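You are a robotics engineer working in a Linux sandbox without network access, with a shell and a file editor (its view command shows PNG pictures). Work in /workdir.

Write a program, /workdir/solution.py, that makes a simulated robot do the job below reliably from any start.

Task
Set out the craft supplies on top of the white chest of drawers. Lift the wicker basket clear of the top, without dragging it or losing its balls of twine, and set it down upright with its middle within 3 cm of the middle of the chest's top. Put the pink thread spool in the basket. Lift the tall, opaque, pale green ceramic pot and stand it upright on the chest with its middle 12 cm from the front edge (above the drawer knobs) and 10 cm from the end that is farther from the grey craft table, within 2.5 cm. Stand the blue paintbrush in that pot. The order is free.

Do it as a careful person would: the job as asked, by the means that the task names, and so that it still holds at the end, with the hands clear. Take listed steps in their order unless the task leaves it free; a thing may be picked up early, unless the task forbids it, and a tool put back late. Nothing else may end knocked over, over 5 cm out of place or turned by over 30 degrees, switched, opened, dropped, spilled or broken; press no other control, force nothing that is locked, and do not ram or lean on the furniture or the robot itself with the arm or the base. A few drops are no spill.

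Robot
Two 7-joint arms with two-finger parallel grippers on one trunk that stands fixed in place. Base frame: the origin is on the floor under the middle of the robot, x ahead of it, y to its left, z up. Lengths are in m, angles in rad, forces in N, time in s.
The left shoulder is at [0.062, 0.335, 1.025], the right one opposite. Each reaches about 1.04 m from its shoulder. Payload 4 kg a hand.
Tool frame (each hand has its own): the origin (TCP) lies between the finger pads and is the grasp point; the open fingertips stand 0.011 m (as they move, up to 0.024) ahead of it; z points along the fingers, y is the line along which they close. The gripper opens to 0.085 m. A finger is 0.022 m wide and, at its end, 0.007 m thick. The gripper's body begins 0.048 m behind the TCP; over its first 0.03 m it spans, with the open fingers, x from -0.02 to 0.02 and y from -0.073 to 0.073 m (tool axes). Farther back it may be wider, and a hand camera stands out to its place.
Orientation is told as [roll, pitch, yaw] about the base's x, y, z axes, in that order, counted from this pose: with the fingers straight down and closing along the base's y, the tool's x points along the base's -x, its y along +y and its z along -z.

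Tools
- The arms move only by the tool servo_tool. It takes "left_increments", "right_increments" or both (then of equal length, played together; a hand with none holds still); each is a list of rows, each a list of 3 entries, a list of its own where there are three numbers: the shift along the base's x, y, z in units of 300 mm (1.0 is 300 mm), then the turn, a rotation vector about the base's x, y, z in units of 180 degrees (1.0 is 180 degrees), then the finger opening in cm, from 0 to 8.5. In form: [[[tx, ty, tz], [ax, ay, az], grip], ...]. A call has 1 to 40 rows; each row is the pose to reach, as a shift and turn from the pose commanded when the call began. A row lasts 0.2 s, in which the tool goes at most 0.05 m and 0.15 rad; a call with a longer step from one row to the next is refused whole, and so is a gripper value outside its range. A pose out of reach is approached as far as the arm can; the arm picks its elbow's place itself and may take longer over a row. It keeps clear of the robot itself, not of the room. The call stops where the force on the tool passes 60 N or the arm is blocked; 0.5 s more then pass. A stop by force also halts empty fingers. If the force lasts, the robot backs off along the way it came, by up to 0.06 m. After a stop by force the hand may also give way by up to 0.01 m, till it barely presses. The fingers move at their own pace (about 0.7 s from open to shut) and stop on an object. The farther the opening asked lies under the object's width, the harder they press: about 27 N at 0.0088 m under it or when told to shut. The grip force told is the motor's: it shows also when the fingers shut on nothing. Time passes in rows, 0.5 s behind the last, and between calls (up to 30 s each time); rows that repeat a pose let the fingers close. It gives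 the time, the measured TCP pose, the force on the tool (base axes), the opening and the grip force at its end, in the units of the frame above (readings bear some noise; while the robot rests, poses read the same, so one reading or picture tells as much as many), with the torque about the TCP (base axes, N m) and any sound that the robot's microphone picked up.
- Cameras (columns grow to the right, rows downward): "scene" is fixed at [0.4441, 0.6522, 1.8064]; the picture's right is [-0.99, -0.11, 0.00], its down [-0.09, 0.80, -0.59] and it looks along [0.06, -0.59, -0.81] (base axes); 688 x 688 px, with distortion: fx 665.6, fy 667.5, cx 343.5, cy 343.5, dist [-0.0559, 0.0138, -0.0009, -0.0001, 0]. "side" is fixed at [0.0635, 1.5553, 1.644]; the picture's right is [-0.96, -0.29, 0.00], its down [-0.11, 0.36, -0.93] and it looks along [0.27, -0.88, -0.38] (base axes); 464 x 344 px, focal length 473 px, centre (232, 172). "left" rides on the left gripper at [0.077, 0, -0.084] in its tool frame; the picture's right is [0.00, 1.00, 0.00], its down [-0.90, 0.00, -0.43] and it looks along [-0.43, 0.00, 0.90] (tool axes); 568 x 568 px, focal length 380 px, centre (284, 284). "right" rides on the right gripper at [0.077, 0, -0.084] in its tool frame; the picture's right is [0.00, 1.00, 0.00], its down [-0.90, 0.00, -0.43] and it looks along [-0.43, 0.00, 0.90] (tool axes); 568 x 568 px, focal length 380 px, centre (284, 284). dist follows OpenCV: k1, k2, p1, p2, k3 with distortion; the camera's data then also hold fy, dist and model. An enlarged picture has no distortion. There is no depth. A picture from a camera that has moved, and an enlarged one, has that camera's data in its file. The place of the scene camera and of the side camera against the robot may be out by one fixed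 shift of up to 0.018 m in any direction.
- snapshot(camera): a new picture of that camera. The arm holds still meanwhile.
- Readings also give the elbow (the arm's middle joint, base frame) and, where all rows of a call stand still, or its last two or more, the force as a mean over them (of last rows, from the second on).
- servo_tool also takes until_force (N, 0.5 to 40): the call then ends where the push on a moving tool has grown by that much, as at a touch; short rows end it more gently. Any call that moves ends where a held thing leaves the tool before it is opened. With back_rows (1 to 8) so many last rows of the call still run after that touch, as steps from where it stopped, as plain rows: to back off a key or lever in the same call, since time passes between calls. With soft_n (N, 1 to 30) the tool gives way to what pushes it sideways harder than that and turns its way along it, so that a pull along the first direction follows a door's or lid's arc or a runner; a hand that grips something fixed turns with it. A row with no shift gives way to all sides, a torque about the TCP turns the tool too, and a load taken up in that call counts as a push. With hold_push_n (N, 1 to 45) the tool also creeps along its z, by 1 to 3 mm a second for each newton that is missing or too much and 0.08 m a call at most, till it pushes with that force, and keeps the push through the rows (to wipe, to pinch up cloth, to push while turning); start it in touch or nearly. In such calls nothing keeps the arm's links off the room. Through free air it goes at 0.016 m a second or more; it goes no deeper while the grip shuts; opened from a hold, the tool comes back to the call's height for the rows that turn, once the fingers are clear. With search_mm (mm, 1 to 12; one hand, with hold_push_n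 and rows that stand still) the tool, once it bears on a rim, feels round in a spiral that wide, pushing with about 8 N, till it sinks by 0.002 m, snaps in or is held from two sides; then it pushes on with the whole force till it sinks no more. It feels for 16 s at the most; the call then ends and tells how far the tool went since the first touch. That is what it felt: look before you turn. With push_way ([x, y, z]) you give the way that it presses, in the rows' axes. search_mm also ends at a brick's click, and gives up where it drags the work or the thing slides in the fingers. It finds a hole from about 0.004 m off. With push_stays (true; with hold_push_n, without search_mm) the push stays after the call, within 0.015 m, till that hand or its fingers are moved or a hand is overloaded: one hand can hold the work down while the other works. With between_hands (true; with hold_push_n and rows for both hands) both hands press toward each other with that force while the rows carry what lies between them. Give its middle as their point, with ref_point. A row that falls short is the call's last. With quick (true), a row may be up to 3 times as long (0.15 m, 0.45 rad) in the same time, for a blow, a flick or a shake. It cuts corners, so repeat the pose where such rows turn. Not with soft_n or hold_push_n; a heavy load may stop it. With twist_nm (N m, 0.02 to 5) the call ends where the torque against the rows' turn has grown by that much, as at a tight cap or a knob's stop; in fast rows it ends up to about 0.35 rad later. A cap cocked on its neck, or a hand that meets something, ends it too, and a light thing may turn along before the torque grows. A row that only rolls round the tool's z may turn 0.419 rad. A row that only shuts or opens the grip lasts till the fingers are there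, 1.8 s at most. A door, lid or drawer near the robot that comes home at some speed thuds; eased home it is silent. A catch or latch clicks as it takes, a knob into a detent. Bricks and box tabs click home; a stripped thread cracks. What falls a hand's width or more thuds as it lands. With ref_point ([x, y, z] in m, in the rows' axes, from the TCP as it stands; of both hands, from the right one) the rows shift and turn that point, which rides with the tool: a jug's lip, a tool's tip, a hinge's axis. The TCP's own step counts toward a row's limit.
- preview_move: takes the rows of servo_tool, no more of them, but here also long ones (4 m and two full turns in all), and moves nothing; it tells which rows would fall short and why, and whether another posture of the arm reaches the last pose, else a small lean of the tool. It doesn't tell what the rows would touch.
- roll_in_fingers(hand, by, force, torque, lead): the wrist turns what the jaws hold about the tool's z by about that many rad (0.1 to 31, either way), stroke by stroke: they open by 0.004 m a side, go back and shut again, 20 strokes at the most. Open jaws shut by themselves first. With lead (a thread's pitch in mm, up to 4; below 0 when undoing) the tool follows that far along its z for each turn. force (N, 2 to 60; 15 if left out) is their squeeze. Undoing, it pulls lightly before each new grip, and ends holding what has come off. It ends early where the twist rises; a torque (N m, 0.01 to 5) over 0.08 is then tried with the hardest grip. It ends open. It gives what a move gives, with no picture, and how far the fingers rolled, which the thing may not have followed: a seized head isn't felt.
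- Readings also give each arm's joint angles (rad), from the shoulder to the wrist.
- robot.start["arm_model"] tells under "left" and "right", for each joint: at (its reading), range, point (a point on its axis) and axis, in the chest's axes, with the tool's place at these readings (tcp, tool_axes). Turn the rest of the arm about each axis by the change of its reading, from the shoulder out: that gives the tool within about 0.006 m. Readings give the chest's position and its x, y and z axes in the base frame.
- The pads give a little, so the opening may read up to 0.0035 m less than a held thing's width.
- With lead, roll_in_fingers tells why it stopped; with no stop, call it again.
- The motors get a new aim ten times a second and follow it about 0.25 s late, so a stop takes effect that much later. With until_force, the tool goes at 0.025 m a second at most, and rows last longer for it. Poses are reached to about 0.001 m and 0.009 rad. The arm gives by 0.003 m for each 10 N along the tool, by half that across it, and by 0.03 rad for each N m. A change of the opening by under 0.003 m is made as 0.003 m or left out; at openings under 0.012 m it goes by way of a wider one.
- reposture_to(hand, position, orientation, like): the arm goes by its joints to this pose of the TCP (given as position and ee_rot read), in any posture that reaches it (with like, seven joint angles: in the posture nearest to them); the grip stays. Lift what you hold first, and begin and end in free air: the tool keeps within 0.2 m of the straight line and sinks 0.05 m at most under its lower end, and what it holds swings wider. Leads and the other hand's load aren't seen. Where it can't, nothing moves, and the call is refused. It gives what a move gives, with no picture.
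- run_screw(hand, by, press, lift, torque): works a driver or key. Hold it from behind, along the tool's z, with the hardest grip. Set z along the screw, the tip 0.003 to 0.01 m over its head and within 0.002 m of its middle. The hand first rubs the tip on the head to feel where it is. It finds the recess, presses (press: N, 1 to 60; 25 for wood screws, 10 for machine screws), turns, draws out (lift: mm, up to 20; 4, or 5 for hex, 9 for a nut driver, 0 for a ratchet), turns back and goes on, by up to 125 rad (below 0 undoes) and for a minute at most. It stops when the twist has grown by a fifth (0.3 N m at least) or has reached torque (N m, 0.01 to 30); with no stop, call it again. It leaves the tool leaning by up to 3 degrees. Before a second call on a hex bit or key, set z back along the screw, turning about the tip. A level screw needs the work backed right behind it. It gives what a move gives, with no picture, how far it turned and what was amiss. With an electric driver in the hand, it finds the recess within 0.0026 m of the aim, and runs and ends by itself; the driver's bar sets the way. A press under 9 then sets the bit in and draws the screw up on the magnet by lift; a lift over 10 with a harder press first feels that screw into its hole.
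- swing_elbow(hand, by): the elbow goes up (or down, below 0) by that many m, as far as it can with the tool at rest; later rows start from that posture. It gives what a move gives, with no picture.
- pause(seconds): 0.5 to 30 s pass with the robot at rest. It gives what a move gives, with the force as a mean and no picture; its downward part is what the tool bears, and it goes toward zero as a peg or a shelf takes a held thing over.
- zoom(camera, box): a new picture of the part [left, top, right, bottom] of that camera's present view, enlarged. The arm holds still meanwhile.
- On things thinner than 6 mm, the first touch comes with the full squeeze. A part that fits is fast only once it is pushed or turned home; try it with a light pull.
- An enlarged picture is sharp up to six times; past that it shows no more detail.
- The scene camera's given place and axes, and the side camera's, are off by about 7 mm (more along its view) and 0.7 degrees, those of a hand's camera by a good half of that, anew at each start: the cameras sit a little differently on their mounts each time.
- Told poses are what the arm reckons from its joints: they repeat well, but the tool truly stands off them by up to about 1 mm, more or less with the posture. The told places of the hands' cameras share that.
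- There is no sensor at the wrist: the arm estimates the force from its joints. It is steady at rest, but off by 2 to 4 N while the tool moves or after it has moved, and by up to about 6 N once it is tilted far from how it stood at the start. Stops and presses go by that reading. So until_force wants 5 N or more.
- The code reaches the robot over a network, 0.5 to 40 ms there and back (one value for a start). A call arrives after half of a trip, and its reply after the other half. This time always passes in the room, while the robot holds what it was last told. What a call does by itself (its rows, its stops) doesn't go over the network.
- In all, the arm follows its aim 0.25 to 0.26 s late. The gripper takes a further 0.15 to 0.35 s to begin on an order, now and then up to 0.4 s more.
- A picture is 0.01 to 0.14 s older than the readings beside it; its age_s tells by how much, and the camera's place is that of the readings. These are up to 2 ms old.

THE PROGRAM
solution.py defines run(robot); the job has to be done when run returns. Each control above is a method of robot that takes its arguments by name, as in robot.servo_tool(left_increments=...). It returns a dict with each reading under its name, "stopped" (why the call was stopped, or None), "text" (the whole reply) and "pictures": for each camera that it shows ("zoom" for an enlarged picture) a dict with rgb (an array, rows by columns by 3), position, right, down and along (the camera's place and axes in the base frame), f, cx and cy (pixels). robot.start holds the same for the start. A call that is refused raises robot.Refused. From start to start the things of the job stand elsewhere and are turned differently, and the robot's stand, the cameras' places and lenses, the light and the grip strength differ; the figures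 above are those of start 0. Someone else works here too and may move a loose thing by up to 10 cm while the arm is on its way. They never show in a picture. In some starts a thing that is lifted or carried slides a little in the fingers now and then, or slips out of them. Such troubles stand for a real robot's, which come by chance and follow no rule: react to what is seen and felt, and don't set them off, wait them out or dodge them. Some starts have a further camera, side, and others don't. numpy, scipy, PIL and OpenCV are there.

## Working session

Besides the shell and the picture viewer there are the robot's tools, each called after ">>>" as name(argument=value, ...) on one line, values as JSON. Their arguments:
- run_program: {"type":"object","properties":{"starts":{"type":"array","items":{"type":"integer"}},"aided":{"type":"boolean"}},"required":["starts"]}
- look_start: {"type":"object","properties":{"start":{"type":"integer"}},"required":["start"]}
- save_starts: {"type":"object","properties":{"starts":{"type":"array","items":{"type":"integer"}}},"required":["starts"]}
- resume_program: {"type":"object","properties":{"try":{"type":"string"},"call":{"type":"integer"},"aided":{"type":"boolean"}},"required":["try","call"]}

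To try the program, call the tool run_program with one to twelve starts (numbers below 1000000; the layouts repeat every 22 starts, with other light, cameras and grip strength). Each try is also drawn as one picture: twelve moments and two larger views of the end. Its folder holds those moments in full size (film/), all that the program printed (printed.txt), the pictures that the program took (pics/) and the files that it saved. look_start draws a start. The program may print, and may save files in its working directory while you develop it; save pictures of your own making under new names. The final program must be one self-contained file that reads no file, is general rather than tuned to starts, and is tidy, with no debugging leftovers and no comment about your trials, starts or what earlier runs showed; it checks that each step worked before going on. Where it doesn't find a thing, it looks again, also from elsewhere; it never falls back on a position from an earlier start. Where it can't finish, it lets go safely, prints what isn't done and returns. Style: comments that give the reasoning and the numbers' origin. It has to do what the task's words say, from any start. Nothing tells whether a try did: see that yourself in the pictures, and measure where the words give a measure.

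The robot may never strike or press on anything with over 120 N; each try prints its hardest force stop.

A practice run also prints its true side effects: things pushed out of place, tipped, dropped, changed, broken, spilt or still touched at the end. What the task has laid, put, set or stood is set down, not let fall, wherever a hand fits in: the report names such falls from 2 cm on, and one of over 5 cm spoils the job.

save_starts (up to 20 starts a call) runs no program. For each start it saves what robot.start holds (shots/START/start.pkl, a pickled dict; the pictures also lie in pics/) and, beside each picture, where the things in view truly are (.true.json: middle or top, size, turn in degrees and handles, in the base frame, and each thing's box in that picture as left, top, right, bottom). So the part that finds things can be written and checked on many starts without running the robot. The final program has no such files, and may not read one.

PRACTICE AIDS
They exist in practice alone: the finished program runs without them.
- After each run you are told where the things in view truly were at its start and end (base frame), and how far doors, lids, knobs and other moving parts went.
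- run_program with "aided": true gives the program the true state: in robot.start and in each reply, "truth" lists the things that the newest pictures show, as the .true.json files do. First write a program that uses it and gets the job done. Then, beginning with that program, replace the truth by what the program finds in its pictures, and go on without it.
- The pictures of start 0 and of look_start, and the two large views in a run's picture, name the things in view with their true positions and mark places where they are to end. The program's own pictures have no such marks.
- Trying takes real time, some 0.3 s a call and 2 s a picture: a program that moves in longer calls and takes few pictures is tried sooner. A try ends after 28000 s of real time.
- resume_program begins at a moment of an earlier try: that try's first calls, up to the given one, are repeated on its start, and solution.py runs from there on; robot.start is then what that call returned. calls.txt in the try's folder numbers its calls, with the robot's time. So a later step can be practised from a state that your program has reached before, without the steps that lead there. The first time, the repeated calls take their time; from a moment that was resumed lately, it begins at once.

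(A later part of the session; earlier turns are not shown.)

>>> run_program(starts=[123,124,125,126,127,128,129,130,131,132,133,134])

```text
start 123: the program ran to its end; ended at 299 s after 155 calls; force stops 0; side effects: none; picture: runs/029_start123/film.png
truly, at the start (base frame, m): wicker basket middle [0.79, 0.164, 0.925], turned -90.0 degrees; chest of drawers top top [0.71, 0.0, 0.86], turned -90.0 degrees; thread spool middle [0.553, 0.028, 0.881], turned -143.0 degrees; brush pot middle [0.562, 0.358, 0.915], turned 162.0 degrees; art brush middle [0.613, -0.2, 0.865], turned -21.0 degrees
truly, at the end (base frame, m): wicker basket middle [0.711, -0.001, 0.925], turned -90.0 degrees; chest of drawers top top [0.71, 0.0, 0.86], turned -90.0 degrees; thread spool middle [0.776, 0.118, 0.889], turned -98.0 degrees; brush pot middle [0.606, -0.299, 0.915], turned 133.0 degrees; art brush middle [0.629, -0.299, 0.963], turned 3.0 degrees
truly, parts that move: top chest drawer slides from 0 (shut) to 343 (open) mm: 0 at the start, 0 to 0 on the way, 0 at the end; second chest drawer slides from 0 (shut) to 343 (open) mm: 0 at the start, 0 to 0 on the way, 0 at the end; wide daylight lamp switch turns from -14 (shut) to 14 (open) degrees: 14 at the start, 14 to 14 on the way, 14 at the end

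start 124: the program ran to its end; ended at 291 s after 146 calls; force stops 0; side effects: none; picture: runs/029_start124/film.png
truly, at the start (base frame, m): wicker basket middle [0.74, 0.243, 0.925], turned -90.0 degrees; chest of drawers top top [0.66, 0.0, 0.86], turned -90.0 degrees; thread spool middle [0.452, 0.095, 0.881], turned -126.0 degrees; brush pot middle [0.54, 0.323, 0.915], turned 44.0 degrees; art brush middle [0.694, -0.146, 0.865], turned 87.0 degrees
truly, at the end (base frame, m): wicker basket middle [0.66, -0.001, 0.925], turned -90.0 degrees; chest of drawers top top [0.66, 0.0, 0.86], turned -90.0 degrees; thread spool middle [0.714, 0.107, 0.889], turned -73.0 degrees; brush pot middle [0.557, -0.3, 0.915], turned -1.0 degrees; art brush middle [0.58, -0.299, 0.963], turned -4.0 degrees
truly, parts that move: top chest drawer slides from 0 (shut) to 343 (open) mm: 0 at the start, 0 to 0 on the way, 0 at the end; second chest drawer slides from 0 (shut) to 343 (open) mm: 0 at the start, 0 to 0 on the way, 0 at the end; wide daylight lamp switch turns from -14 (shut) to 14 (open) degrees: 14 at the start, 14 to 14 on the way, 14 at the end
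Setback: the spool has been moved.

start 125: the program ran to its end; ended at 264 s after 139 calls; force stops 0; side effects: none; picture: runs/029_start125/film.png
truly, at the start (base frame, m): wicker basket middle [0.84, 0.261, 0.925], turned -90.0 degrees; chest of drawers top top [0.76, 0.0, 0.86], turned -90.0 degrees; thread spool middle [0.605, 0.077, 0.881], turned 103.0 degrees; brush pot middle [0.605, 0.248, 0.915], turned 7.0 degrees; art brush middle [0.599, -0.131, 0.865], turned -69.0 degrees
truly, at the end (base frame, m): wicker basket middle [0.761, 0.0, 0.925], turned -90.0 degrees; chest of drawers top top [0.76, 0.0, 0.86], turned -90.0 degrees; thread spool middle [0.725, 0.013, 0.889], turned 57.0 degrees; brush pot middle [0.655, -0.302, 0.915], turned -40.0 degrees; art brush middle [0.665, -0.323, 0.963], turned -63.0 degrees
truly, parts that move: top chest drawer slides from 0 (shut) to 343 (open) mm: 0 at the start, 0 to 0 on the way, 0 at the end; second chest drawer slides from 0 (shut) to 343 (open) mm: 0 at the start, 0 to 0 on the way, 0 at the end; wide daylight lamp switch turns from -14 (shut) to 14 (open) degrees: 14 at the start, 14 to 14 on the way, 14 at the end
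Setback: the pot has been moved.

start 126: the program ran to its end; ended at 244 s after 130 calls; force stops 0; side effects: none; picture: runs/029_start126/film.png
truly, at the start (base frame, m): wicker basket middle [0.84, 0.163, 0.925], turned -90.0 degrees; chest of drawers top top [0.76, 0.0, 0.86], turned -90.0 degrees; thread spool middle [0.566, 0.313, 0.881], turned 72.0 degrees; brush pot middle [0.637, 0.339, 0.915], turned -5.0 degrees; art brush middle [0.623, -0.186, 0.865], turned -30.0 degrees
truly, at the end (base frame, m): wicker basket middle [0.76, 0.0, 0.925], turned -90.0 degrees; chest of drawers top top [0.76, 0.0, 0.86], turned -90.0 degrees; thread spool middle [0.825, 0.119, 0.889], turned 102.0 degrees; brush pot middle [0.656, -0.299, 0.915], turned -49.0 degrees; art brush middle [0.675, -0.311, 0.964], turned -33.0 degrees
truly, parts that move: top chest drawer slides from 0 (shut) to 343 (open) mm: 0 at the start, 0 to 0 on the way, 0 at the end; wide daylight lamp switch turns from -14 (shut) to 14 (open) degrees: 14 at the start, 14 to 14 on the way, 14 at the end; second chest drawer slides from 0 (shut) to 343 (open) mm: 0 at the start, 0 to 0 on the way, 0 at the end

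start 127: the program ran to its end; ended at 282 s after 145 calls; force stops 0; side effects: none; picture: runs/029_start127/film.png
truly, at the start (base frame, m): wicker basket middle [0.79, 0.161, 0.925], turned -90.0 degrees; chest of drawers top top [0.71, 0.0, 0.86], turned -90.0 degrees; thread spool middle [0.499, 0.006, 0.881], turned 114.0 degrees; brush pot middle [0.541, 0.351, 0.915], turned 107.0 degrees; art brush middle [0.53, -0.155, 0.865], turned 59.0 degrees
truly, at the end (base frame, m): wicker basket middle [0.712, 0.001, 0.925], turned -90.0 degrees; chest of drawers top top [0.71, 0.0, 0.86], turned -90.0 degrees; thread spool middle [0.779, 0.119, 0.889], turned 159.0 degrees; brush pot middle [0.607, -0.301, 0.915], turned 76.0 degrees; art brush middle [0.63, -0.301, 0.963], turned -3.0 degrees
truly, parts that move: top chest drawer slides from 0 (shut) to 343 (open) mm: 0 at the start, 0 to 0 on the way, 0 at the end; second chest drawer slides from 0 (shut) to 343 (open) mm: 0 at the start, 0 to 0 on the way, 0 at the end; wide daylight lamp switch turns from -14 (shut) to 14 (open) degrees: 14 at the start, 14 to 14 on the way, 14 at the end
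Setback: the spool has been moved.

start 128: the program ran to its end; ended at 401 s after 208 calls; force stops 0; side effects: none; picture: runs/029_start128/film.png
truly, at the start (base frame, m): wicker basket middle [0.79, 0.175, 0.925], turned -90.0 degrees; chest of drawers top top [0.71, 0.0, 0.86], turned -90.0 degrees; thread spool middle [0.544, 0.098, 0.881], turned 2.0 degrees; brush pot middle [0.599, 0.252, 0.915], turned -112.0 degrees; art brush middle [0.574, -0.211, 0.865], turned 0.0 degrees
truly, at the end (base frame, m): wicker basket middle [0.711, 0.004, 0.925], turned -90.0 degrees; chest of drawers top top [0.71, 0.0, 0.86], turned -90.0 degrees; thread spool middle [0.778, 0.121, 0.889], turned 51.0 degrees; brush pot middle [0.608, -0.3, 0.915], turned 171.0 degrees; art brush middle [0.631, -0.301, 0.963], turned 0.0 degrees
truly, parts that move: top chest drawer slides from 0 (shut) to 343 (open) mm: 0 at the start, 0 to 0 on the way, 0 at the end; second chest drawer slides from 0 (shut) to 343 (open) mm: 0 at the start, 0 to 0 on the way, 0 at the end; wide daylight lamp switch turns from -14 (shut) to 14 (open) degrees: 14 at the start, 14 to 14 on the way, 14 at the end
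Setback: the spool has been moved.
Setback: the pot has slid down in the fingers.
Setback: the pot has slid down in the fingers.

start 129: the program ran to its end; ended at 316 s after 170 calls; force stops 0; side effects: none; picture: runs/029_start129/film.png
truly, at the start (base frame, m): wicker basket middle [0.79, 0.236, 0.925], turned -90.0 degrees; chest of drawers top top [0.71, 0.0, 0.86], turned -90.0 degrees; thread spool middle [0.499, -0.023, 0.881], turned 156.0 degrees; brush pot middle [0.594, 0.307, 0.915], turned 43.0 degrees; art brush middle [0.565, -0.146, 0.865], turned -6.0 degrees
truly, at the end (base frame, m): wicker basket middle [0.712, 0.0, 0.925], turned -90.0 degrees; chest of drawers top top [0.71, 0.0, 0.86], turned -90.0 degrees; thread spool middle [0.761, 0.117, 0.889], turned -162.0 degrees; brush pot middle [0.607, -0.301, 0.915], turned -14.0 degrees; art brush middle [0.626, -0.314, 0.964], turned -30.0 degrees
truly, parts that move: top chest drawer slides from 0 (shut) to 343 (open) mm: 0 at the start, 0 to 0 on the way, 0 at the end; second chest drawer slides from 0 (shut) to 343 (open) mm: 0 at the start, 0 to 0 on the way, 0 at the end; wide daylight lamp switch turns from -14 (shut) to 14 (open) degrees: 14 at the start, 14 to 14 on the way, 14 at the end
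Setback: the pot has slid down in the fingers.
Setback: the right hand has no hold on the brush.

start 130: the program ran to its end; ended at 276 s after 145 calls; force stops 0; side effects: none; picture: runs/029_start130/film.png
truly, at the start (base frame, m): wicker basket middle [0.84, 0.157, 0.925], turned -90.0 degrees; chest of drawers top top [0.76, 0.0, 0.86], turned -90.0 degrees; thread spool middle [0.601, 0.066, 0.881], turned -164.0 degrees; brush pot middle [0.636, 0.243, 0.915], turned 81.0 degrees; art brush middle [0.573, -0.183, 0.865], turned -96.0 degrees
truly, at the end (base frame, m): wicker basket middle [0.76, 0.0, 0.925], turned -90.0 degrees; chest of drawers top top [0.76, 0.0, 0.86], turned -90.0 degrees; thread spool middle [0.686, -0.009, 0.882], turned -93.0 degrees; brush pot middle [0.655, -0.3, 0.915], turned 32.0 degrees; art brush middle [0.668, -0.319, 0.964], turned -60.0 degrees
truly, parts that move: top chest drawer slides from 0 (shut) to 343 (open) mm: 0 at the start, 0 to 0 on the way, 0 at the end; second chest drawer slides from 0 (shut) to 343 (open) mm: 0 at the start, 0 to 0 on the way, 0 at the end; wide daylight lamp switch turns from -14 (shut) to 14 (open) degrees: 14 at the start, 14 to 14 on the way, 14 at the end
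Setback: the left hand has no hold on the spool.
Setback: the right hand has no hold on the brush.

start 131: the program ran to its end; ended at 313 s after 163 calls; force stops 0; side effects: none; picture: runs/029_start131/film.png
truly, at the start (base frame, m): wicker basket middle [0.74, 0.169, 0.925], turned -90.0 degrees; chest of drawers top top [0.66, 0.0, 0.86], turned -90.0 degrees; thread spool middle [0.553, 0.345, 0.881], turned 95.0 degrees; brush pot middle [0.498, 0.269, 0.915], turned 1.0 degrees; art brush middle [0.621, -0.169, 0.865], turned -173.0 degrees; ball of twine middle [0.7, 0.269, 0.903], turned -90.0 degrees
truly, at the end (base frame, m): wicker basket middle [0.664, -0.002, 0.925], turned -90.0 degrees; chest of drawers top top [0.66, 0.0, 0.86], turned -90.0 degrees; thread spool middle [0.726, 0.11, 0.889], turned -162.0 degrees; brush pot middle [0.556, -0.3, 0.915], turned -29.0 degrees; art brush middle [0.57, -0.319, 0.963], turned -61.0 degrees
truly, parts that move: wide daylight lamp switch turns from -14 (shut) to 14 (open) degrees: 14 at the start, 14 to 14 on the way, 14 at the end; top chest drawer slides from 0 (shut) to 343 (open) mm: 0 at the start, 0 to 0 on the way, 0 at the end; second chest drawer slides from 0 (shut) to 343 (open) mm: 0 at the start, 0 to 0 on the way, 0 at the end
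Setback: the pot has been moved.
Setback: the right hand has no hold on the brush.

start 132: the program ran to its end; ended at 248 s after 132 calls; force stops 0; side effects: none; picture: runs/029_start132/film.png
truly, at the start (base frame, m): wicker basket middle [0.74, 0.16, 0.925], turned -90.0 degrees; chest of drawers top top [0.66, 0.0, 0.86], turned -90.0 degrees; thread spool middle [0.451, 0.062, 0.881], turned -105.0 degrees; brush pot middle [0.505, 0.273, 0.915], turned 48.0 degrees; art brush middle [0.562, -0.113, 0.865], turned -176.0 degrees; ball of twine middle [0.7, 0.26, 0.903], turned -90.0 degrees; ball of twine middle [0.7, 0.1, 0.903], turned -10.0 degrees
truly, at the end (base frame, m): wicker basket middle [0.66, 0.002, 0.925], turned -90.0 degrees; chest of drawers top top [0.66, 0.0, 0.86], turned -90.0 degrees; thread spool middle [0.72, 0.115, 0.889], turned -56.0 degrees; brush pot middle [0.556, -0.3, 0.915], turned 3.0 degrees; art brush middle [0.569, -0.318, 0.964], turned -58.0 degrees
truly, parts that move: top chest drawer slides from 0 (shut) to 343 (open) mm: 0 at the start, 0 to 0 on the way, 0 at the end; second chest drawer slides from 0 (shut) to 343 (open) mm: 0 at the start, 0 to 0 on the way, 0 at the end; wide daylight lamp switch turns from -14 (shut) to 14 (open) degrees: 14 at the start, 14 to 14 on the way, 14 at the end

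start 133: the program ran to its end; ended at 312 s after 157 calls; force stops 0; side effects: none; picture: runs/029_start133/film.png
truly, at the start (base frame, m): wicker basket middle [0.84, 0.265, 0.925], turned -90.0 degrees; chest of drawers top top [0.76, 0.0, 0.86], turned -90.0 degrees; thread spool middle [0.571, 0.131, 0.881], turned -180.0 degrees; brush pot middle [0.613, 0.299, 0.915], turned 92.0 degrees; art brush middle [0.599, -0.295, 0.865], turned -89.0 degrees
truly, at the end (base frame, m): wicker basket middle [0.76, -0.002, 0.925], turned -90.0 degrees; chest of drawers top top [0.76, 0.0, 0.86], turned -90.0 degrees; thread spool middle [0.726, 0.013, 0.889], turned 135.0 degrees; brush pot middle [0.656, -0.301, 0.915], turned 46.0 degrees; art brush middle [0.67, -0.32, 0.963], turned -62.0 degrees
truly, parts that move: top chest drawer slides from 0 (shut) to 343 (open) mm: 0 at the start, 0 to 0 on the way, 0 at the end; second chest drawer slides from 0 (shut) to 343 (open) mm: 0 at the start, 0 to 0 on the way, 0 at the end; wide daylight lamp switch turns from -14 (shut) to 14 (open) degrees: 14 at the start, 14 to 14 on the way, 14 at the end

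start 134: the program ran to its end; ended at 259 s after 131 calls; force stops 0; side effects: none; picture: runs/029_start134/film.png
truly, at the start (base frame, m): wicker basket middle [0.79, 0.261, 0.925], turned -90.0 degrees; chest of drawers top top [0.71, 0.0, 0.86], turned -90.0 degrees; thread spool middle [0.536, 0.156, 0.881], turned 57.0 degrees; brush pot middle [0.566, 0.264, 0.915], turned -176.0 degrees; art brush middle [0.56, -0.176, 0.865], turned 177.0 degrees
truly, at the end (base frame, m): wicker basket middle [0.709, 0.005, 0.925], turned -90.0 degrees; chest of drawers top top [0.71, 0.0, 0.86], turned -90.0 degrees; thread spool middle [0.758, 0.115, 0.889], turned 104.0 degrees; brush pot middle [0.601, -0.294, 0.915], turned 139.0 degrees; art brush middle [0.61, -0.315, 0.963], turned -60.0 degrees
truly, parts that move: top chest drawer slides from 0 (shut) to 343 (open) mm: 0 at the start, 0 to 0 on the way, 0 at the end; second chest drawer slides from 0 (shut) to 343 (open) mm: 0 at the start, 0 to 0 on the way, 0 at the end; wide daylight lamp switch turns from -14 (shut) to 14 (open) degrees: 14 at the start, 14 to 14 on the way, 14 at the end
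```

View /workdir/runs/029_start130/film.png

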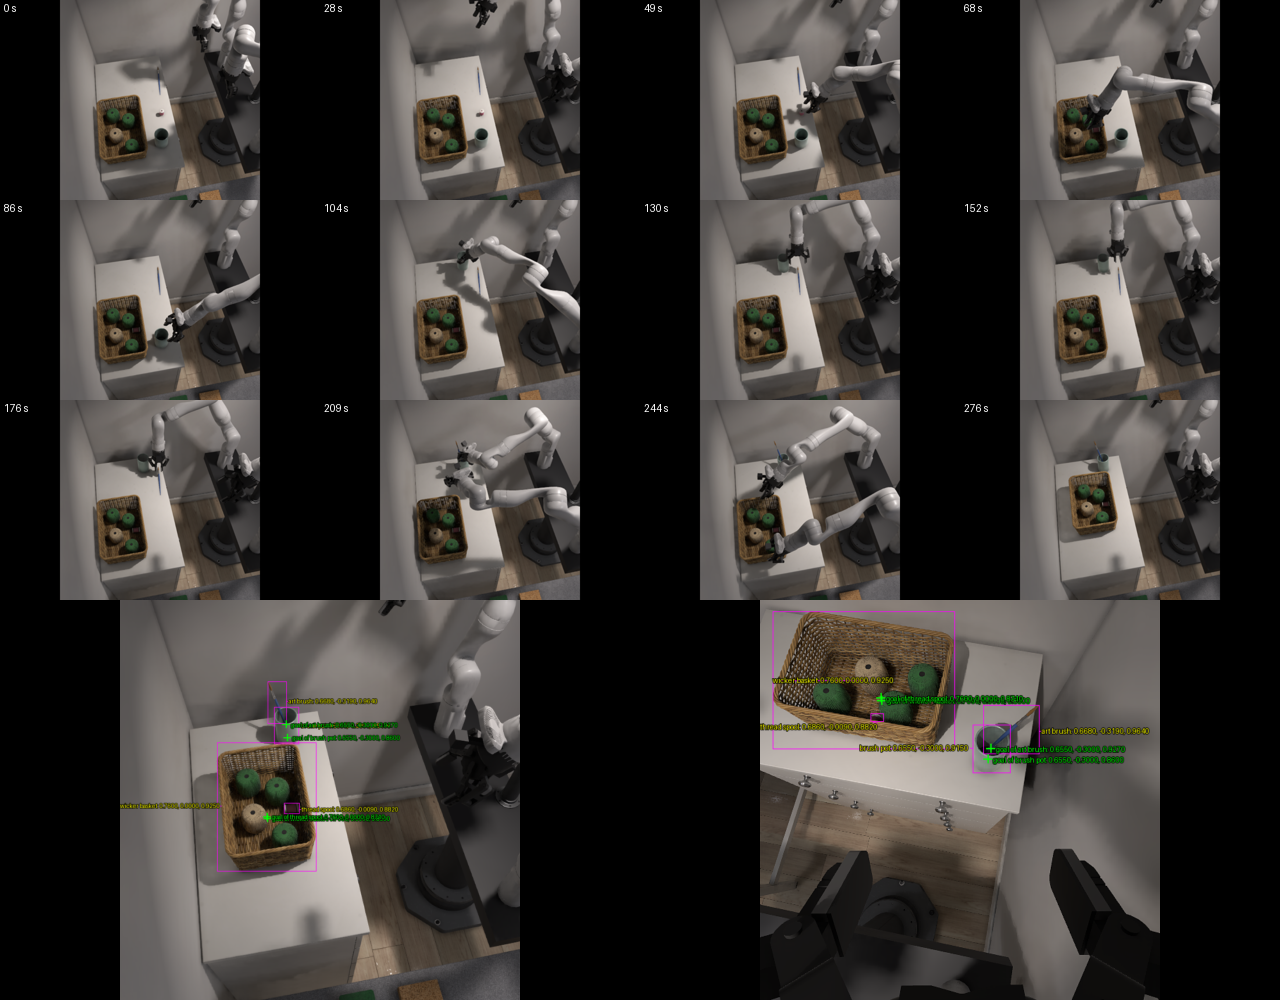

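View /workdir/runs/029_start128/film.png

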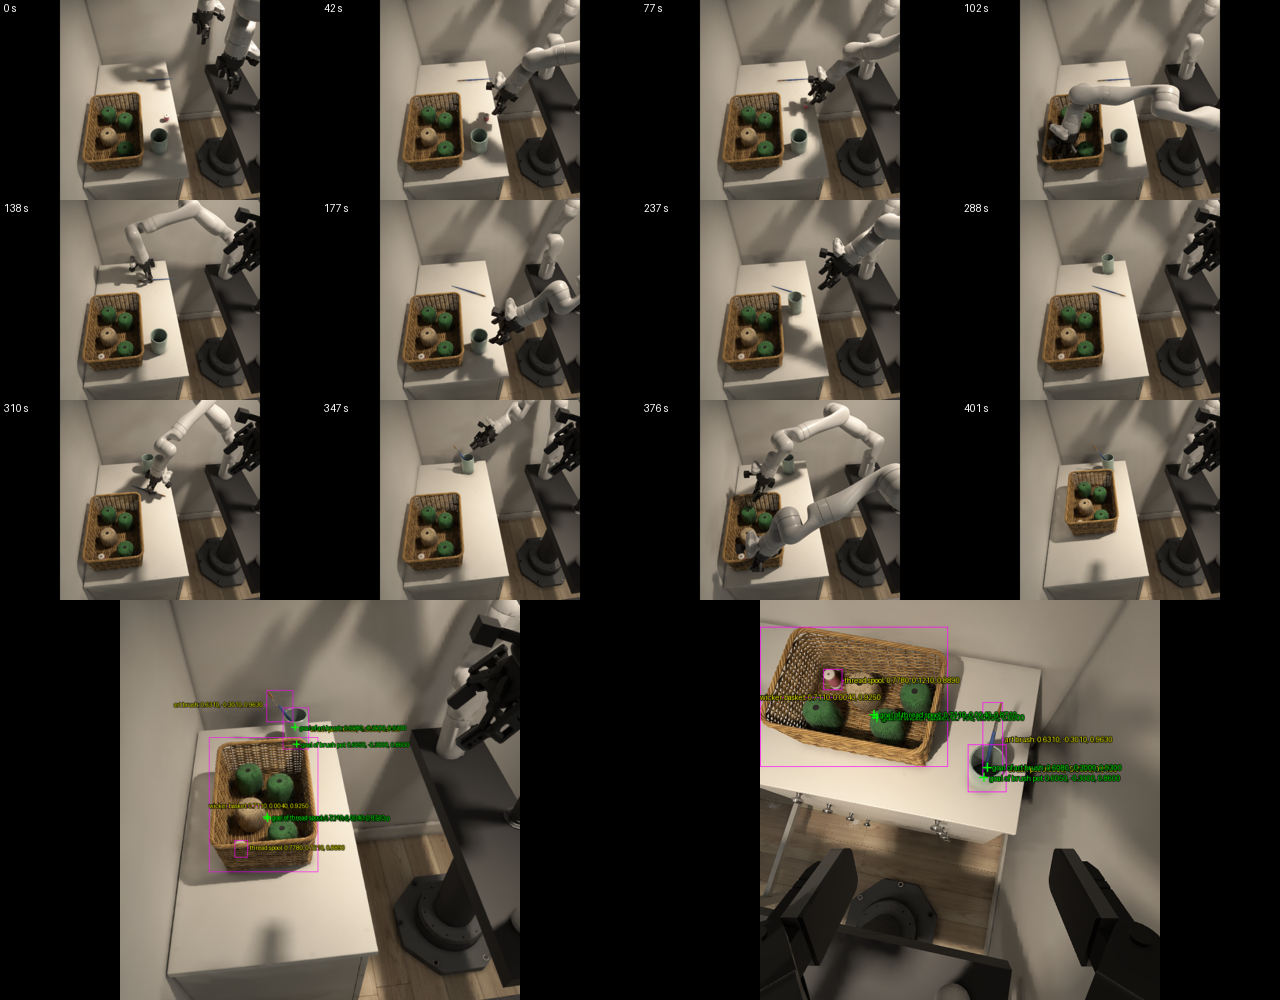

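>>> run_program(starts=[135,136,137,138,139,140,141,142,143,144])

```text
start 135: the program ran to its end; ended at 365 s after 191 calls; force stops 0; side effects: none; picture: runs/030_start135/film.png
truly, at the start (base frame, m): wicker basket middle [0.79, 0.234, 0.925], turned -90.0 degrees; chest of drawers top top [0.71, 0.0, 0.86], turned -90.0 degrees; thread spool middle [0.561, 0.235, 0.881], turned 63.0 degrees; brush pot middle [0.551, 0.345, 0.915], turned -173.0 degrees; art brush middle [0.561, -0.146, 0.865], turned -31.0 degrees
truly, at the end (base frame, m): wicker basket middle [0.71, -0.001, 0.925], turned -90.0 degrees; chest of drawers top top [0.71, 0.0, 0.86], turned -90.0 degrees; thread spool middle [0.764, 0.113, 0.889], turned 92.0 degrees; brush pot middle [0.605, -0.299, 0.915], turned 142.0 degrees; art brush middle [0.629, -0.302, 0.963], turned 1.0 degrees
truly, parts that move: top chest drawer slides from 0 (shut) to 343 (open) mm: 0 at the start, 0 to 0 on the way, 0 at the end; second chest drawer slides from 0 (shut) to 343 (open) mm: 0 at the start, 0 to 0 on the way, 0 at the end; wide daylight lamp switch turns from -14 (shut) to 14 (open) degrees: 14 at the start, 14 to 14 on the way, 14 at the end
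Setback: the right hand has no hold on the brush.
Setback: the brush has been moved.

start 136: the program ran to its end; ended at 253 s after 130 calls; force stops 0; side effects: none; picture: runs/030_start136/film.png
truly, at the start (base frame, m): wicker basket middle [0.84, 0.242, 0.925], turned -90.0 degrees; chest of drawers top top [0.76, 0.0, 0.86], turned -90.0 degrees; thread spool middle [0.588, 0.217, 0.881], turned -68.0 degrees; brush pot middle [0.59, 0.329, 0.915], turned -126.0 degrees; art brush middle [0.648, -0.113, 0.865], turned -146.0 degrees
truly, at the end (base frame, m): wicker basket middle [0.761, -0.001, 0.925], turned -90.0 degrees; chest of drawers top top [0.76, 0.0, 0.86], turned -90.0 degrees; thread spool middle [0.727, 0.014, 0.889], turned -127.0 degrees; brush pot middle [0.655, -0.301, 0.915], turned -171.0 degrees; art brush middle [0.666, -0.321, 0.963], turned -61.0 degrees
truly, parts that move: top chest drawer slides from 0 (shut) to 343 (open) mm: 0 at the start, 0 to 0 on the way, 0 at the end; second chest drawer slides from 0 (shut) to 343 (open) mm: 0 at the start, 0 to 0 on the way, 0 at the end; wide daylight lamp switch turns from -14 (shut) to 14 (open) degrees: 14 at the start, 14 to 14 on the way, 14 at the end

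start 137: the program ran to its end; ended at 279 s after 146 calls; force stops 0; side effects: none; picture: runs/030_start137/film.png
truly, at the start (base frame, m): wicker basket middle [0.79, 0.251, 0.925], turned -90.0 degrees; chest of drawers top top [0.71, 0.0, 0.86], turned -90.0 degrees; thread spool middle [0.623, 0.24, 0.881], turned 170.0 degrees; brush pot middle [0.547, 0.306, 0.915], turned -3.0 degrees; art brush middle [0.526, -0.091, 0.865], turned 60.0 degrees
truly, at the end (base frame, m): wicker basket middle [0.71, -0.001, 0.925], turned -90.0 degrees; chest of drawers top top [0.71, 0.0, 0.86], turned -90.0 degrees; thread spool middle [0.671, 0.025, 0.889], turned -144.0 degrees; brush pot middle [0.605, -0.299, 0.915], turned -33.0 degrees; art brush middle [0.628, -0.301, 0.963], turned -1.0 degrees
truly, parts that move: top chest drawer slides from 0 (shut) to 343 (open) mm: 0 at the start, 0 to 0 on the way, 0 at the end; second chest drawer slides from 0 (shut) to 343 (open) mm: 0 at the start, 0 to 0 on the way, 0 at the end; wide daylight lamp switch turns from -14 (shut) to 14 (open) degrees: 14 at the start, 14 to 14 on the way, 14 at the end
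Setback: the brush has been moved.

start 138: the program ran to its end; ended at 234 s after 130 calls; force stops 0; side effects: none; picture: runs/030_start138/film.png
truly, at the start (base frame, m): wicker basket middle [0.74, 0.172, 0.925], turned -90.0 degrees; chest of drawers top top [0.66, 0.0, 0.86], turned -90.0 degrees; thread spool middle [0.466, 0.059, 0.881], turned 175.0 degrees; brush pot middle [0.564, 0.288, 0.915], turned -1.0 degrees; art brush middle [0.644, -0.146, 0.865], turned -74.0 degrees
truly, at the end (base frame, m): wicker basket middle [0.661, 0.0, 0.925], turned -90.0 degrees; chest of drawers top top [0.66, 0.0, 0.86], turned -90.0 degrees; thread spool middle [0.716, 0.108, 0.889], turned -142.0 degrees; brush pot middle [0.556, -0.299, 0.915], turned -46.0 degrees; art brush middle [0.568, -0.319, 0.964], turned -62.0 degrees
truly, parts that move: top chest drawer slides from 0 (shut) to 343 (open) mm: 0 at the start, 0 to 0 on the way, 0 at the end; second chest drawer slides from 0 (shut) to 343 (open) mm: 0 at the start, 0 to 0 on the way, 0 at the end; wide daylight lamp switch turns from -14 (shut) to 14 (open) degrees: 14 at the start, 14 to 14 on the way, 14 at the end

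start 139: the program ran to its end; ended at 258 s after 131 calls; force stops 0; side effects: none; picture: runs/030_start139/film.png
truly, at the start (base frame, m): wicker basket middle [0.84, 0.16, 0.925], turned -90.0 degrees; chest of drawers top top [0.76, 0.0, 0.86], turned -90.0 degrees; thread spool middle [0.571, 0.005, 0.881], turned 68.0 degrees; brush pot middle [0.591, 0.294, 0.915], turned -19.0 degrees; art brush middle [0.603, -0.209, 0.865], turned 170.0 degrees
truly, at the end (base frame, m): wicker basket middle [0.76, -0.002, 0.925], turned -90.0 degrees; chest of drawers top top [0.76, 0.0, 0.86], turned -90.0 degrees; thread spool middle [0.796, 0.116, 0.889], turned 97.0 degrees; brush pot middle [0.654, -0.301, 0.915], turned -79.0 degrees; art brush middle [0.667, -0.32, 0.963], turned -60.0 degrees
truly, parts that move: top chest drawer slides from 0 (shut) to 343 (open) mm: 0 at the start, 0 to 0 on the way, 0 at the end; second chest drawer slides from 0 (shut) to 343 (open) mm: 0 at the start, 0 to 0 on the way, 0 at the end; wide daylight lamp switch turns from -14 (shut) to 14 (open) degrees: 14 at the start, 14 to 14 on the way, 14 at the end

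start 140: the program ran to its end; ended at 246 s after 130 calls; force stops 0; side effects: none; picture: runs/030_start140/film.png
truly, at the start (base frame, m): wicker basket middle [0.79, 0.171, 0.925], turned -90.0 degrees; chest of drawers top top [0.71, 0.0, 0.86], turned -90.0 degrees; thread spool middle [0.55, 0.082, 0.881], turned 82.0 degrees; brush pot middle [0.566, 0.313, 0.915], turned -127.0 degrees; art brush middle [0.553, -0.205, 0.865], turned -18.0 degrees
truly, at the end (base frame, m): wicker basket middle [0.71, 0.001, 0.925], turned -90.0 degrees; chest of drawers top top [0.71, 0.0, 0.86], turned -90.0 degrees; thread spool middle [0.775, 0.121, 0.889], turned 127.0 degrees; brush pot middle [0.607, -0.298, 0.915], turned -173.0 degrees; art brush middle [0.619, -0.317, 0.964], turned -59.0 degrees
truly, parts that move: top chest drawer slides from 0 (shut) to 343 (open) mm: 0 at the start, 0 to 0 on the way, 0 at the end; second chest drawer slides from 0 (shut) to 343 (open) mm: 0 at the start, 0 to 0 on the way, 0 at the end; wide daylight lamp switch turns from -14 (shut) to 14 (open) degrees: 14 at the start, 14 to 14 on the way, 14 at the end

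start 141: the program ran to its end; ended at 250 s after 130 calls; force stops 0; side effects: none; picture: runs/030_start141/film.png
truly, at the start (base frame, m): wicker basket middle [0.84, 0.263, 0.925], turned -90.0 degrees; chest of drawers top top [0.76, 0.0, 0.86], turned -90.0 degrees; thread spool middle [0.557, 0.206, 0.881], turned 67.0 degrees; brush pot middle [0.591, 0.306, 0.915], turned -167.0 degrees; art brush middle [0.602, 0.03, 0.865], turned -31.0 degrees
truly, at the end (base frame, m): wicker basket middle [0.76, 0.001, 0.925], turned -90.0 degrees; chest of drawers top top [0.76, 0.0, 0.86], turned -90.0 degrees; thread spool middle [0.837, 0.066, 0.882], turned -58.0 degrees; brush pot middle [0.656, -0.301, 0.915], turned 147.0 degrees; art brush middle [0.675, -0.314, 0.963], turned -34.0 degrees
truly, parts that move: top chest drawer slides from 0 (shut) to 343 (open) mm: 0 at the start, 0 to 0 on the way, 0 at the end; second chest drawer slides from 0 (shut) to 343 (open) mm: 0 at the start, 0 to 0 on the way, 0 at the end; wide daylight lamp switch turns from -14 (shut) to 14 (open) degrees: 14 at the start, 14 to 14 on the way, 14 at the end
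Setback: the left hand has no hold on the spool.

start 142: the program ran to its end; ended at 290 s after 153 calls; force stops 0; side effects: none; picture: runs/030_start142/film.png
truly, at the start (base frame, m): wicker basket middle [0.79, 0.24, 0.925], turned -90.0 degrees; chest of drawers top top [0.71, 0.0, 0.86], turned -90.0 degrees; thread spool middle [0.531, 0.0, 0.881], turned -162.0 degrees; brush pot middle [0.595, 0.361, 0.915], turned -180.0 degrees; art brush middle [0.553, -0.172, 0.865], turned 165.0 degrees
truly, at the end (base frame, m): wicker basket middle [0.71, 0.0, 0.925], turned -90.0 degrees; chest of drawers top top [0.71, 0.0, 0.86], turned -90.0 degrees; thread spool middle [0.76, 0.12, 0.889], turned -114.0 degrees; brush pot middle [0.605, -0.301, 0.915], turned 140.0 degrees; art brush middle [0.615, -0.322, 0.963], turned -61.0 degrees
truly, parts that move: top chest drawer slides from 0 (shut) to 343 (open) mm: 0 at the start, 0 to 0 on the way, 0 at the end; second chest drawer slides from 0 (shut) to 343 (open) mm: 0 at the start, 0 to 0 on the way, 0 at the end; wide daylight lamp switch turns from -14 (shut) to 14 (open) degrees: 14 at the start, 14 to 14 on the way, 14 at the end
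Setback: the pot has slid down in the fingers.

start 143: the program ran to its end; ended at 245 s after 131 calls; force stops 0; side effects: none; picture: runs/030_start143/film.png
truly, at the start (base frame, m): wicker basket middle [0.79, 0.265, 0.925], turned -90.0 degrees; chest of drawers top top [0.71, 0.0, 0.86], turned -90.0 degrees; thread spool middle [0.497, 0.234, 0.881], turned -176.0 degrees; brush pot middle [0.585, 0.336, 0.915], turned 133.0 degrees; art brush middle [0.575, -0.128, 0.865], turned -46.0 degrees; ball of twine middle [0.75, 0.205, 0.903], turned -10.0 degrees
truly, at the end (base frame, m): wicker basket middle [0.711, 0.003, 0.925], turned -90.0 degrees; chest of drawers top top [0.71, 0.0, 0.86], turned -90.0 degrees; thread spool middle [0.763, 0.119, 0.889], turned -127.0 degrees; brush pot middle [0.606, -0.296, 0.915], turned 83.0 degrees; art brush middle [0.626, -0.306, 0.964], turned -32.0 degrees
truly, parts that move: top chest drawer slides from 0 (shut) to 343 (open) mm: 0 at the start, 0 to 0 on the way, 0 at the end; second chest drawer slides from 0 (shut) to 343 (open) mm: 0 at the start, 0 to 0 on the way, 0 at the end; wide daylight lamp switch turns from -14 (shut) to 14 (open) degrees: 14 at the start, 14 to 14 on the way, 14 at the end

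start 144: the program ran to its end; ended at 293 s after 148 calls; force stops 0; side effects: none; picture: runs/030_start144/film.png
truly, at the start (base frame, m): wicker basket middle [0.79, 0.272, 0.925], turned -90.0 degrees; chest of drawers top top [0.71, 0.0, 0.86], turned -90.0 degrees; thread spool middle [0.519, 0.238, 0.881], turned 98.0 degrees; brush pot middle [0.614, 0.346, 0.915], turned 90.0 degrees; art brush middle [0.573, -0.191, 0.865], turned 162.0 degrees
truly, at the end (base frame, m): wicker basket middle [0.711, -0.005, 0.925], turned -90.0 degrees; chest of drawers top top [0.71, 0.0, 0.86], turned -90.0 degrees; thread spool middle [0.764, 0.108, 0.889], turned 144.0 degrees; brush pot middle [0.603, -0.3, 0.915], turned 42.0 degrees; art brush middle [0.604, -0.323, 0.963], turned -85.0 degrees
truly, parts that move: top chest drawer slides from 0 (shut) to 343 (open) mm: 0 at the start, 0 to 0 on the way, 0 at the end; second chest drawer slides from 0 (shut) to 343 (open) mm: 0 at the start, 0 to 0 on the way, 0 at the end; wide daylight lamp switch turns from -14 (shut) to 14 (open) degrees: 14 at the start, 14 to 14 on the way, 14 at the end
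Setback: the brush has been moved.
```

```bash
cd /workdir; sed -n 22,36p runs/029_start130/calls.txt; cmp solution.py dev/final.py && echo same
```

```text
22 54.7 s servo_tool
23 54.7 s snapshot
24 54.8 s snapshot
25 56.8 s servo_tool
26 58.0 s servo_tool
27 61.8 s servo_tool
28 63.5 s servo_tool
29 68.1 s servo_tool
30 69.7 s servo_tool
31 72.9 s reposture_to
32 72.9 s snapshot
33 73.0 s snapshot
34 73.1 s snapshot
35 81.4 s servo_tool
36 81.4 s snapshot
same
```

View /workdir/runs/030_start141/film.png

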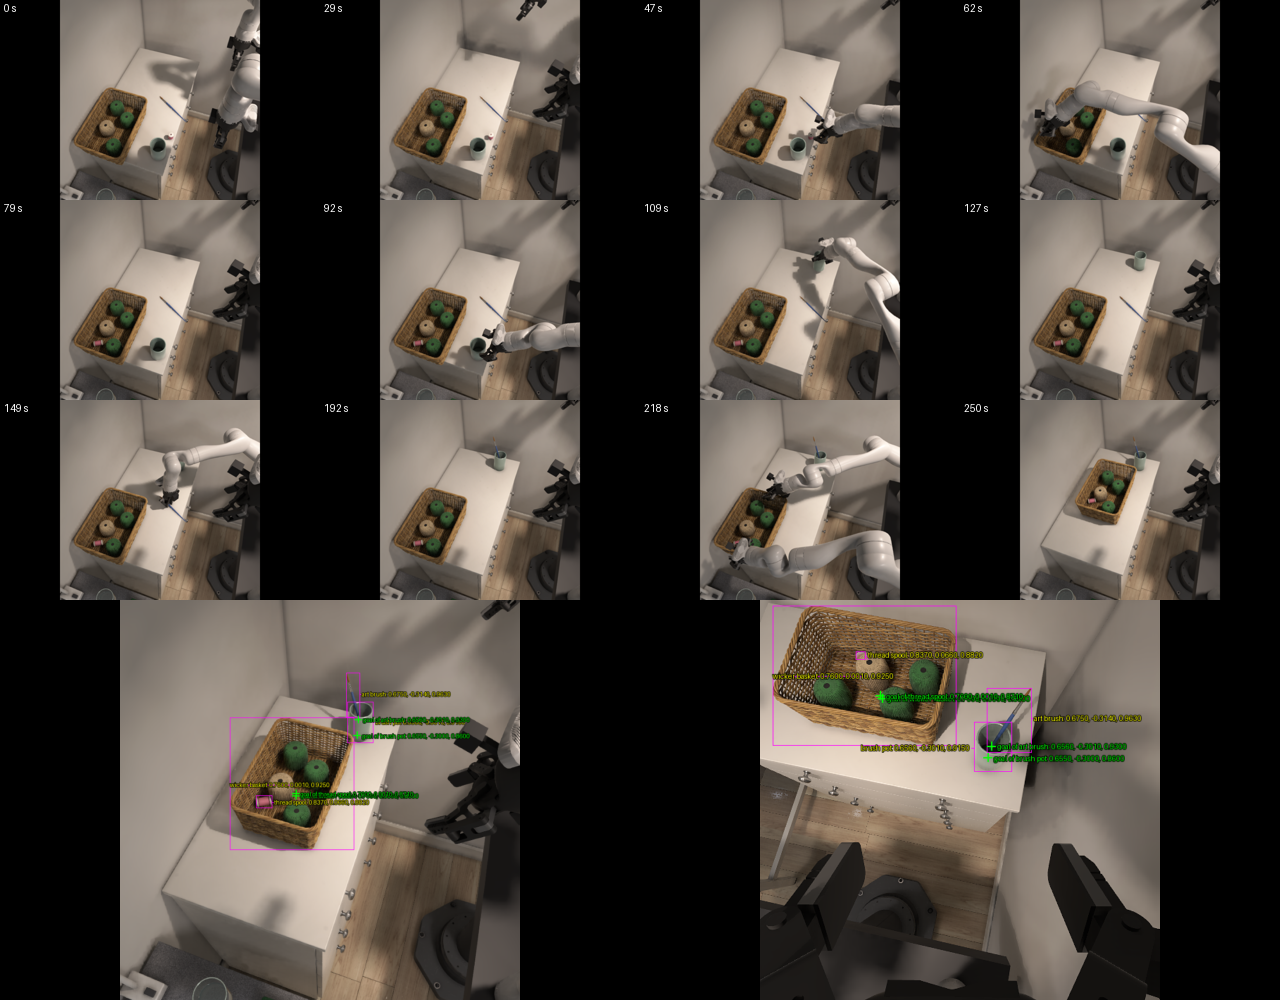

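```bash
cd /workdir; sed -n 22,36p runs/030_start141/calls.txt; cat runs/029_start*/printed.txt runs/030_start*/printed.txt | sort | uniq -c; cmp solution.py runs/030_start144/solution.py && echo "solution.py is the one that was tried"
```

```text
22 53.3 s servo_tool
23 53.3 s snapshot
24 53.3 s snapshot
25 55.4 s servo_tool
26 56.5 s servo_tool
27 61.9 s servo_tool
28 62.0 s snapshot
29 62.0 s snapshot
30 65.5 s servo_tool
31 67.0 s servo_tool
32 68.6 s servo_tool
33 73.1 s servo_tool
34 74.7 s servo_tool
35 78.4 s reposture_to
36 78.4 s snapshot
      3 Setback: the brush has been moved.
      2 Setback: the left hand has no hold on the spool.
      2 Setback: the pot has been moved.
      4 Setback: the pot has slid down in the fingers.
      4 Setback: the right hand has no hold on the brush.
      3 Setback: the spool has been moved.
solution.py is the one that was tried
```

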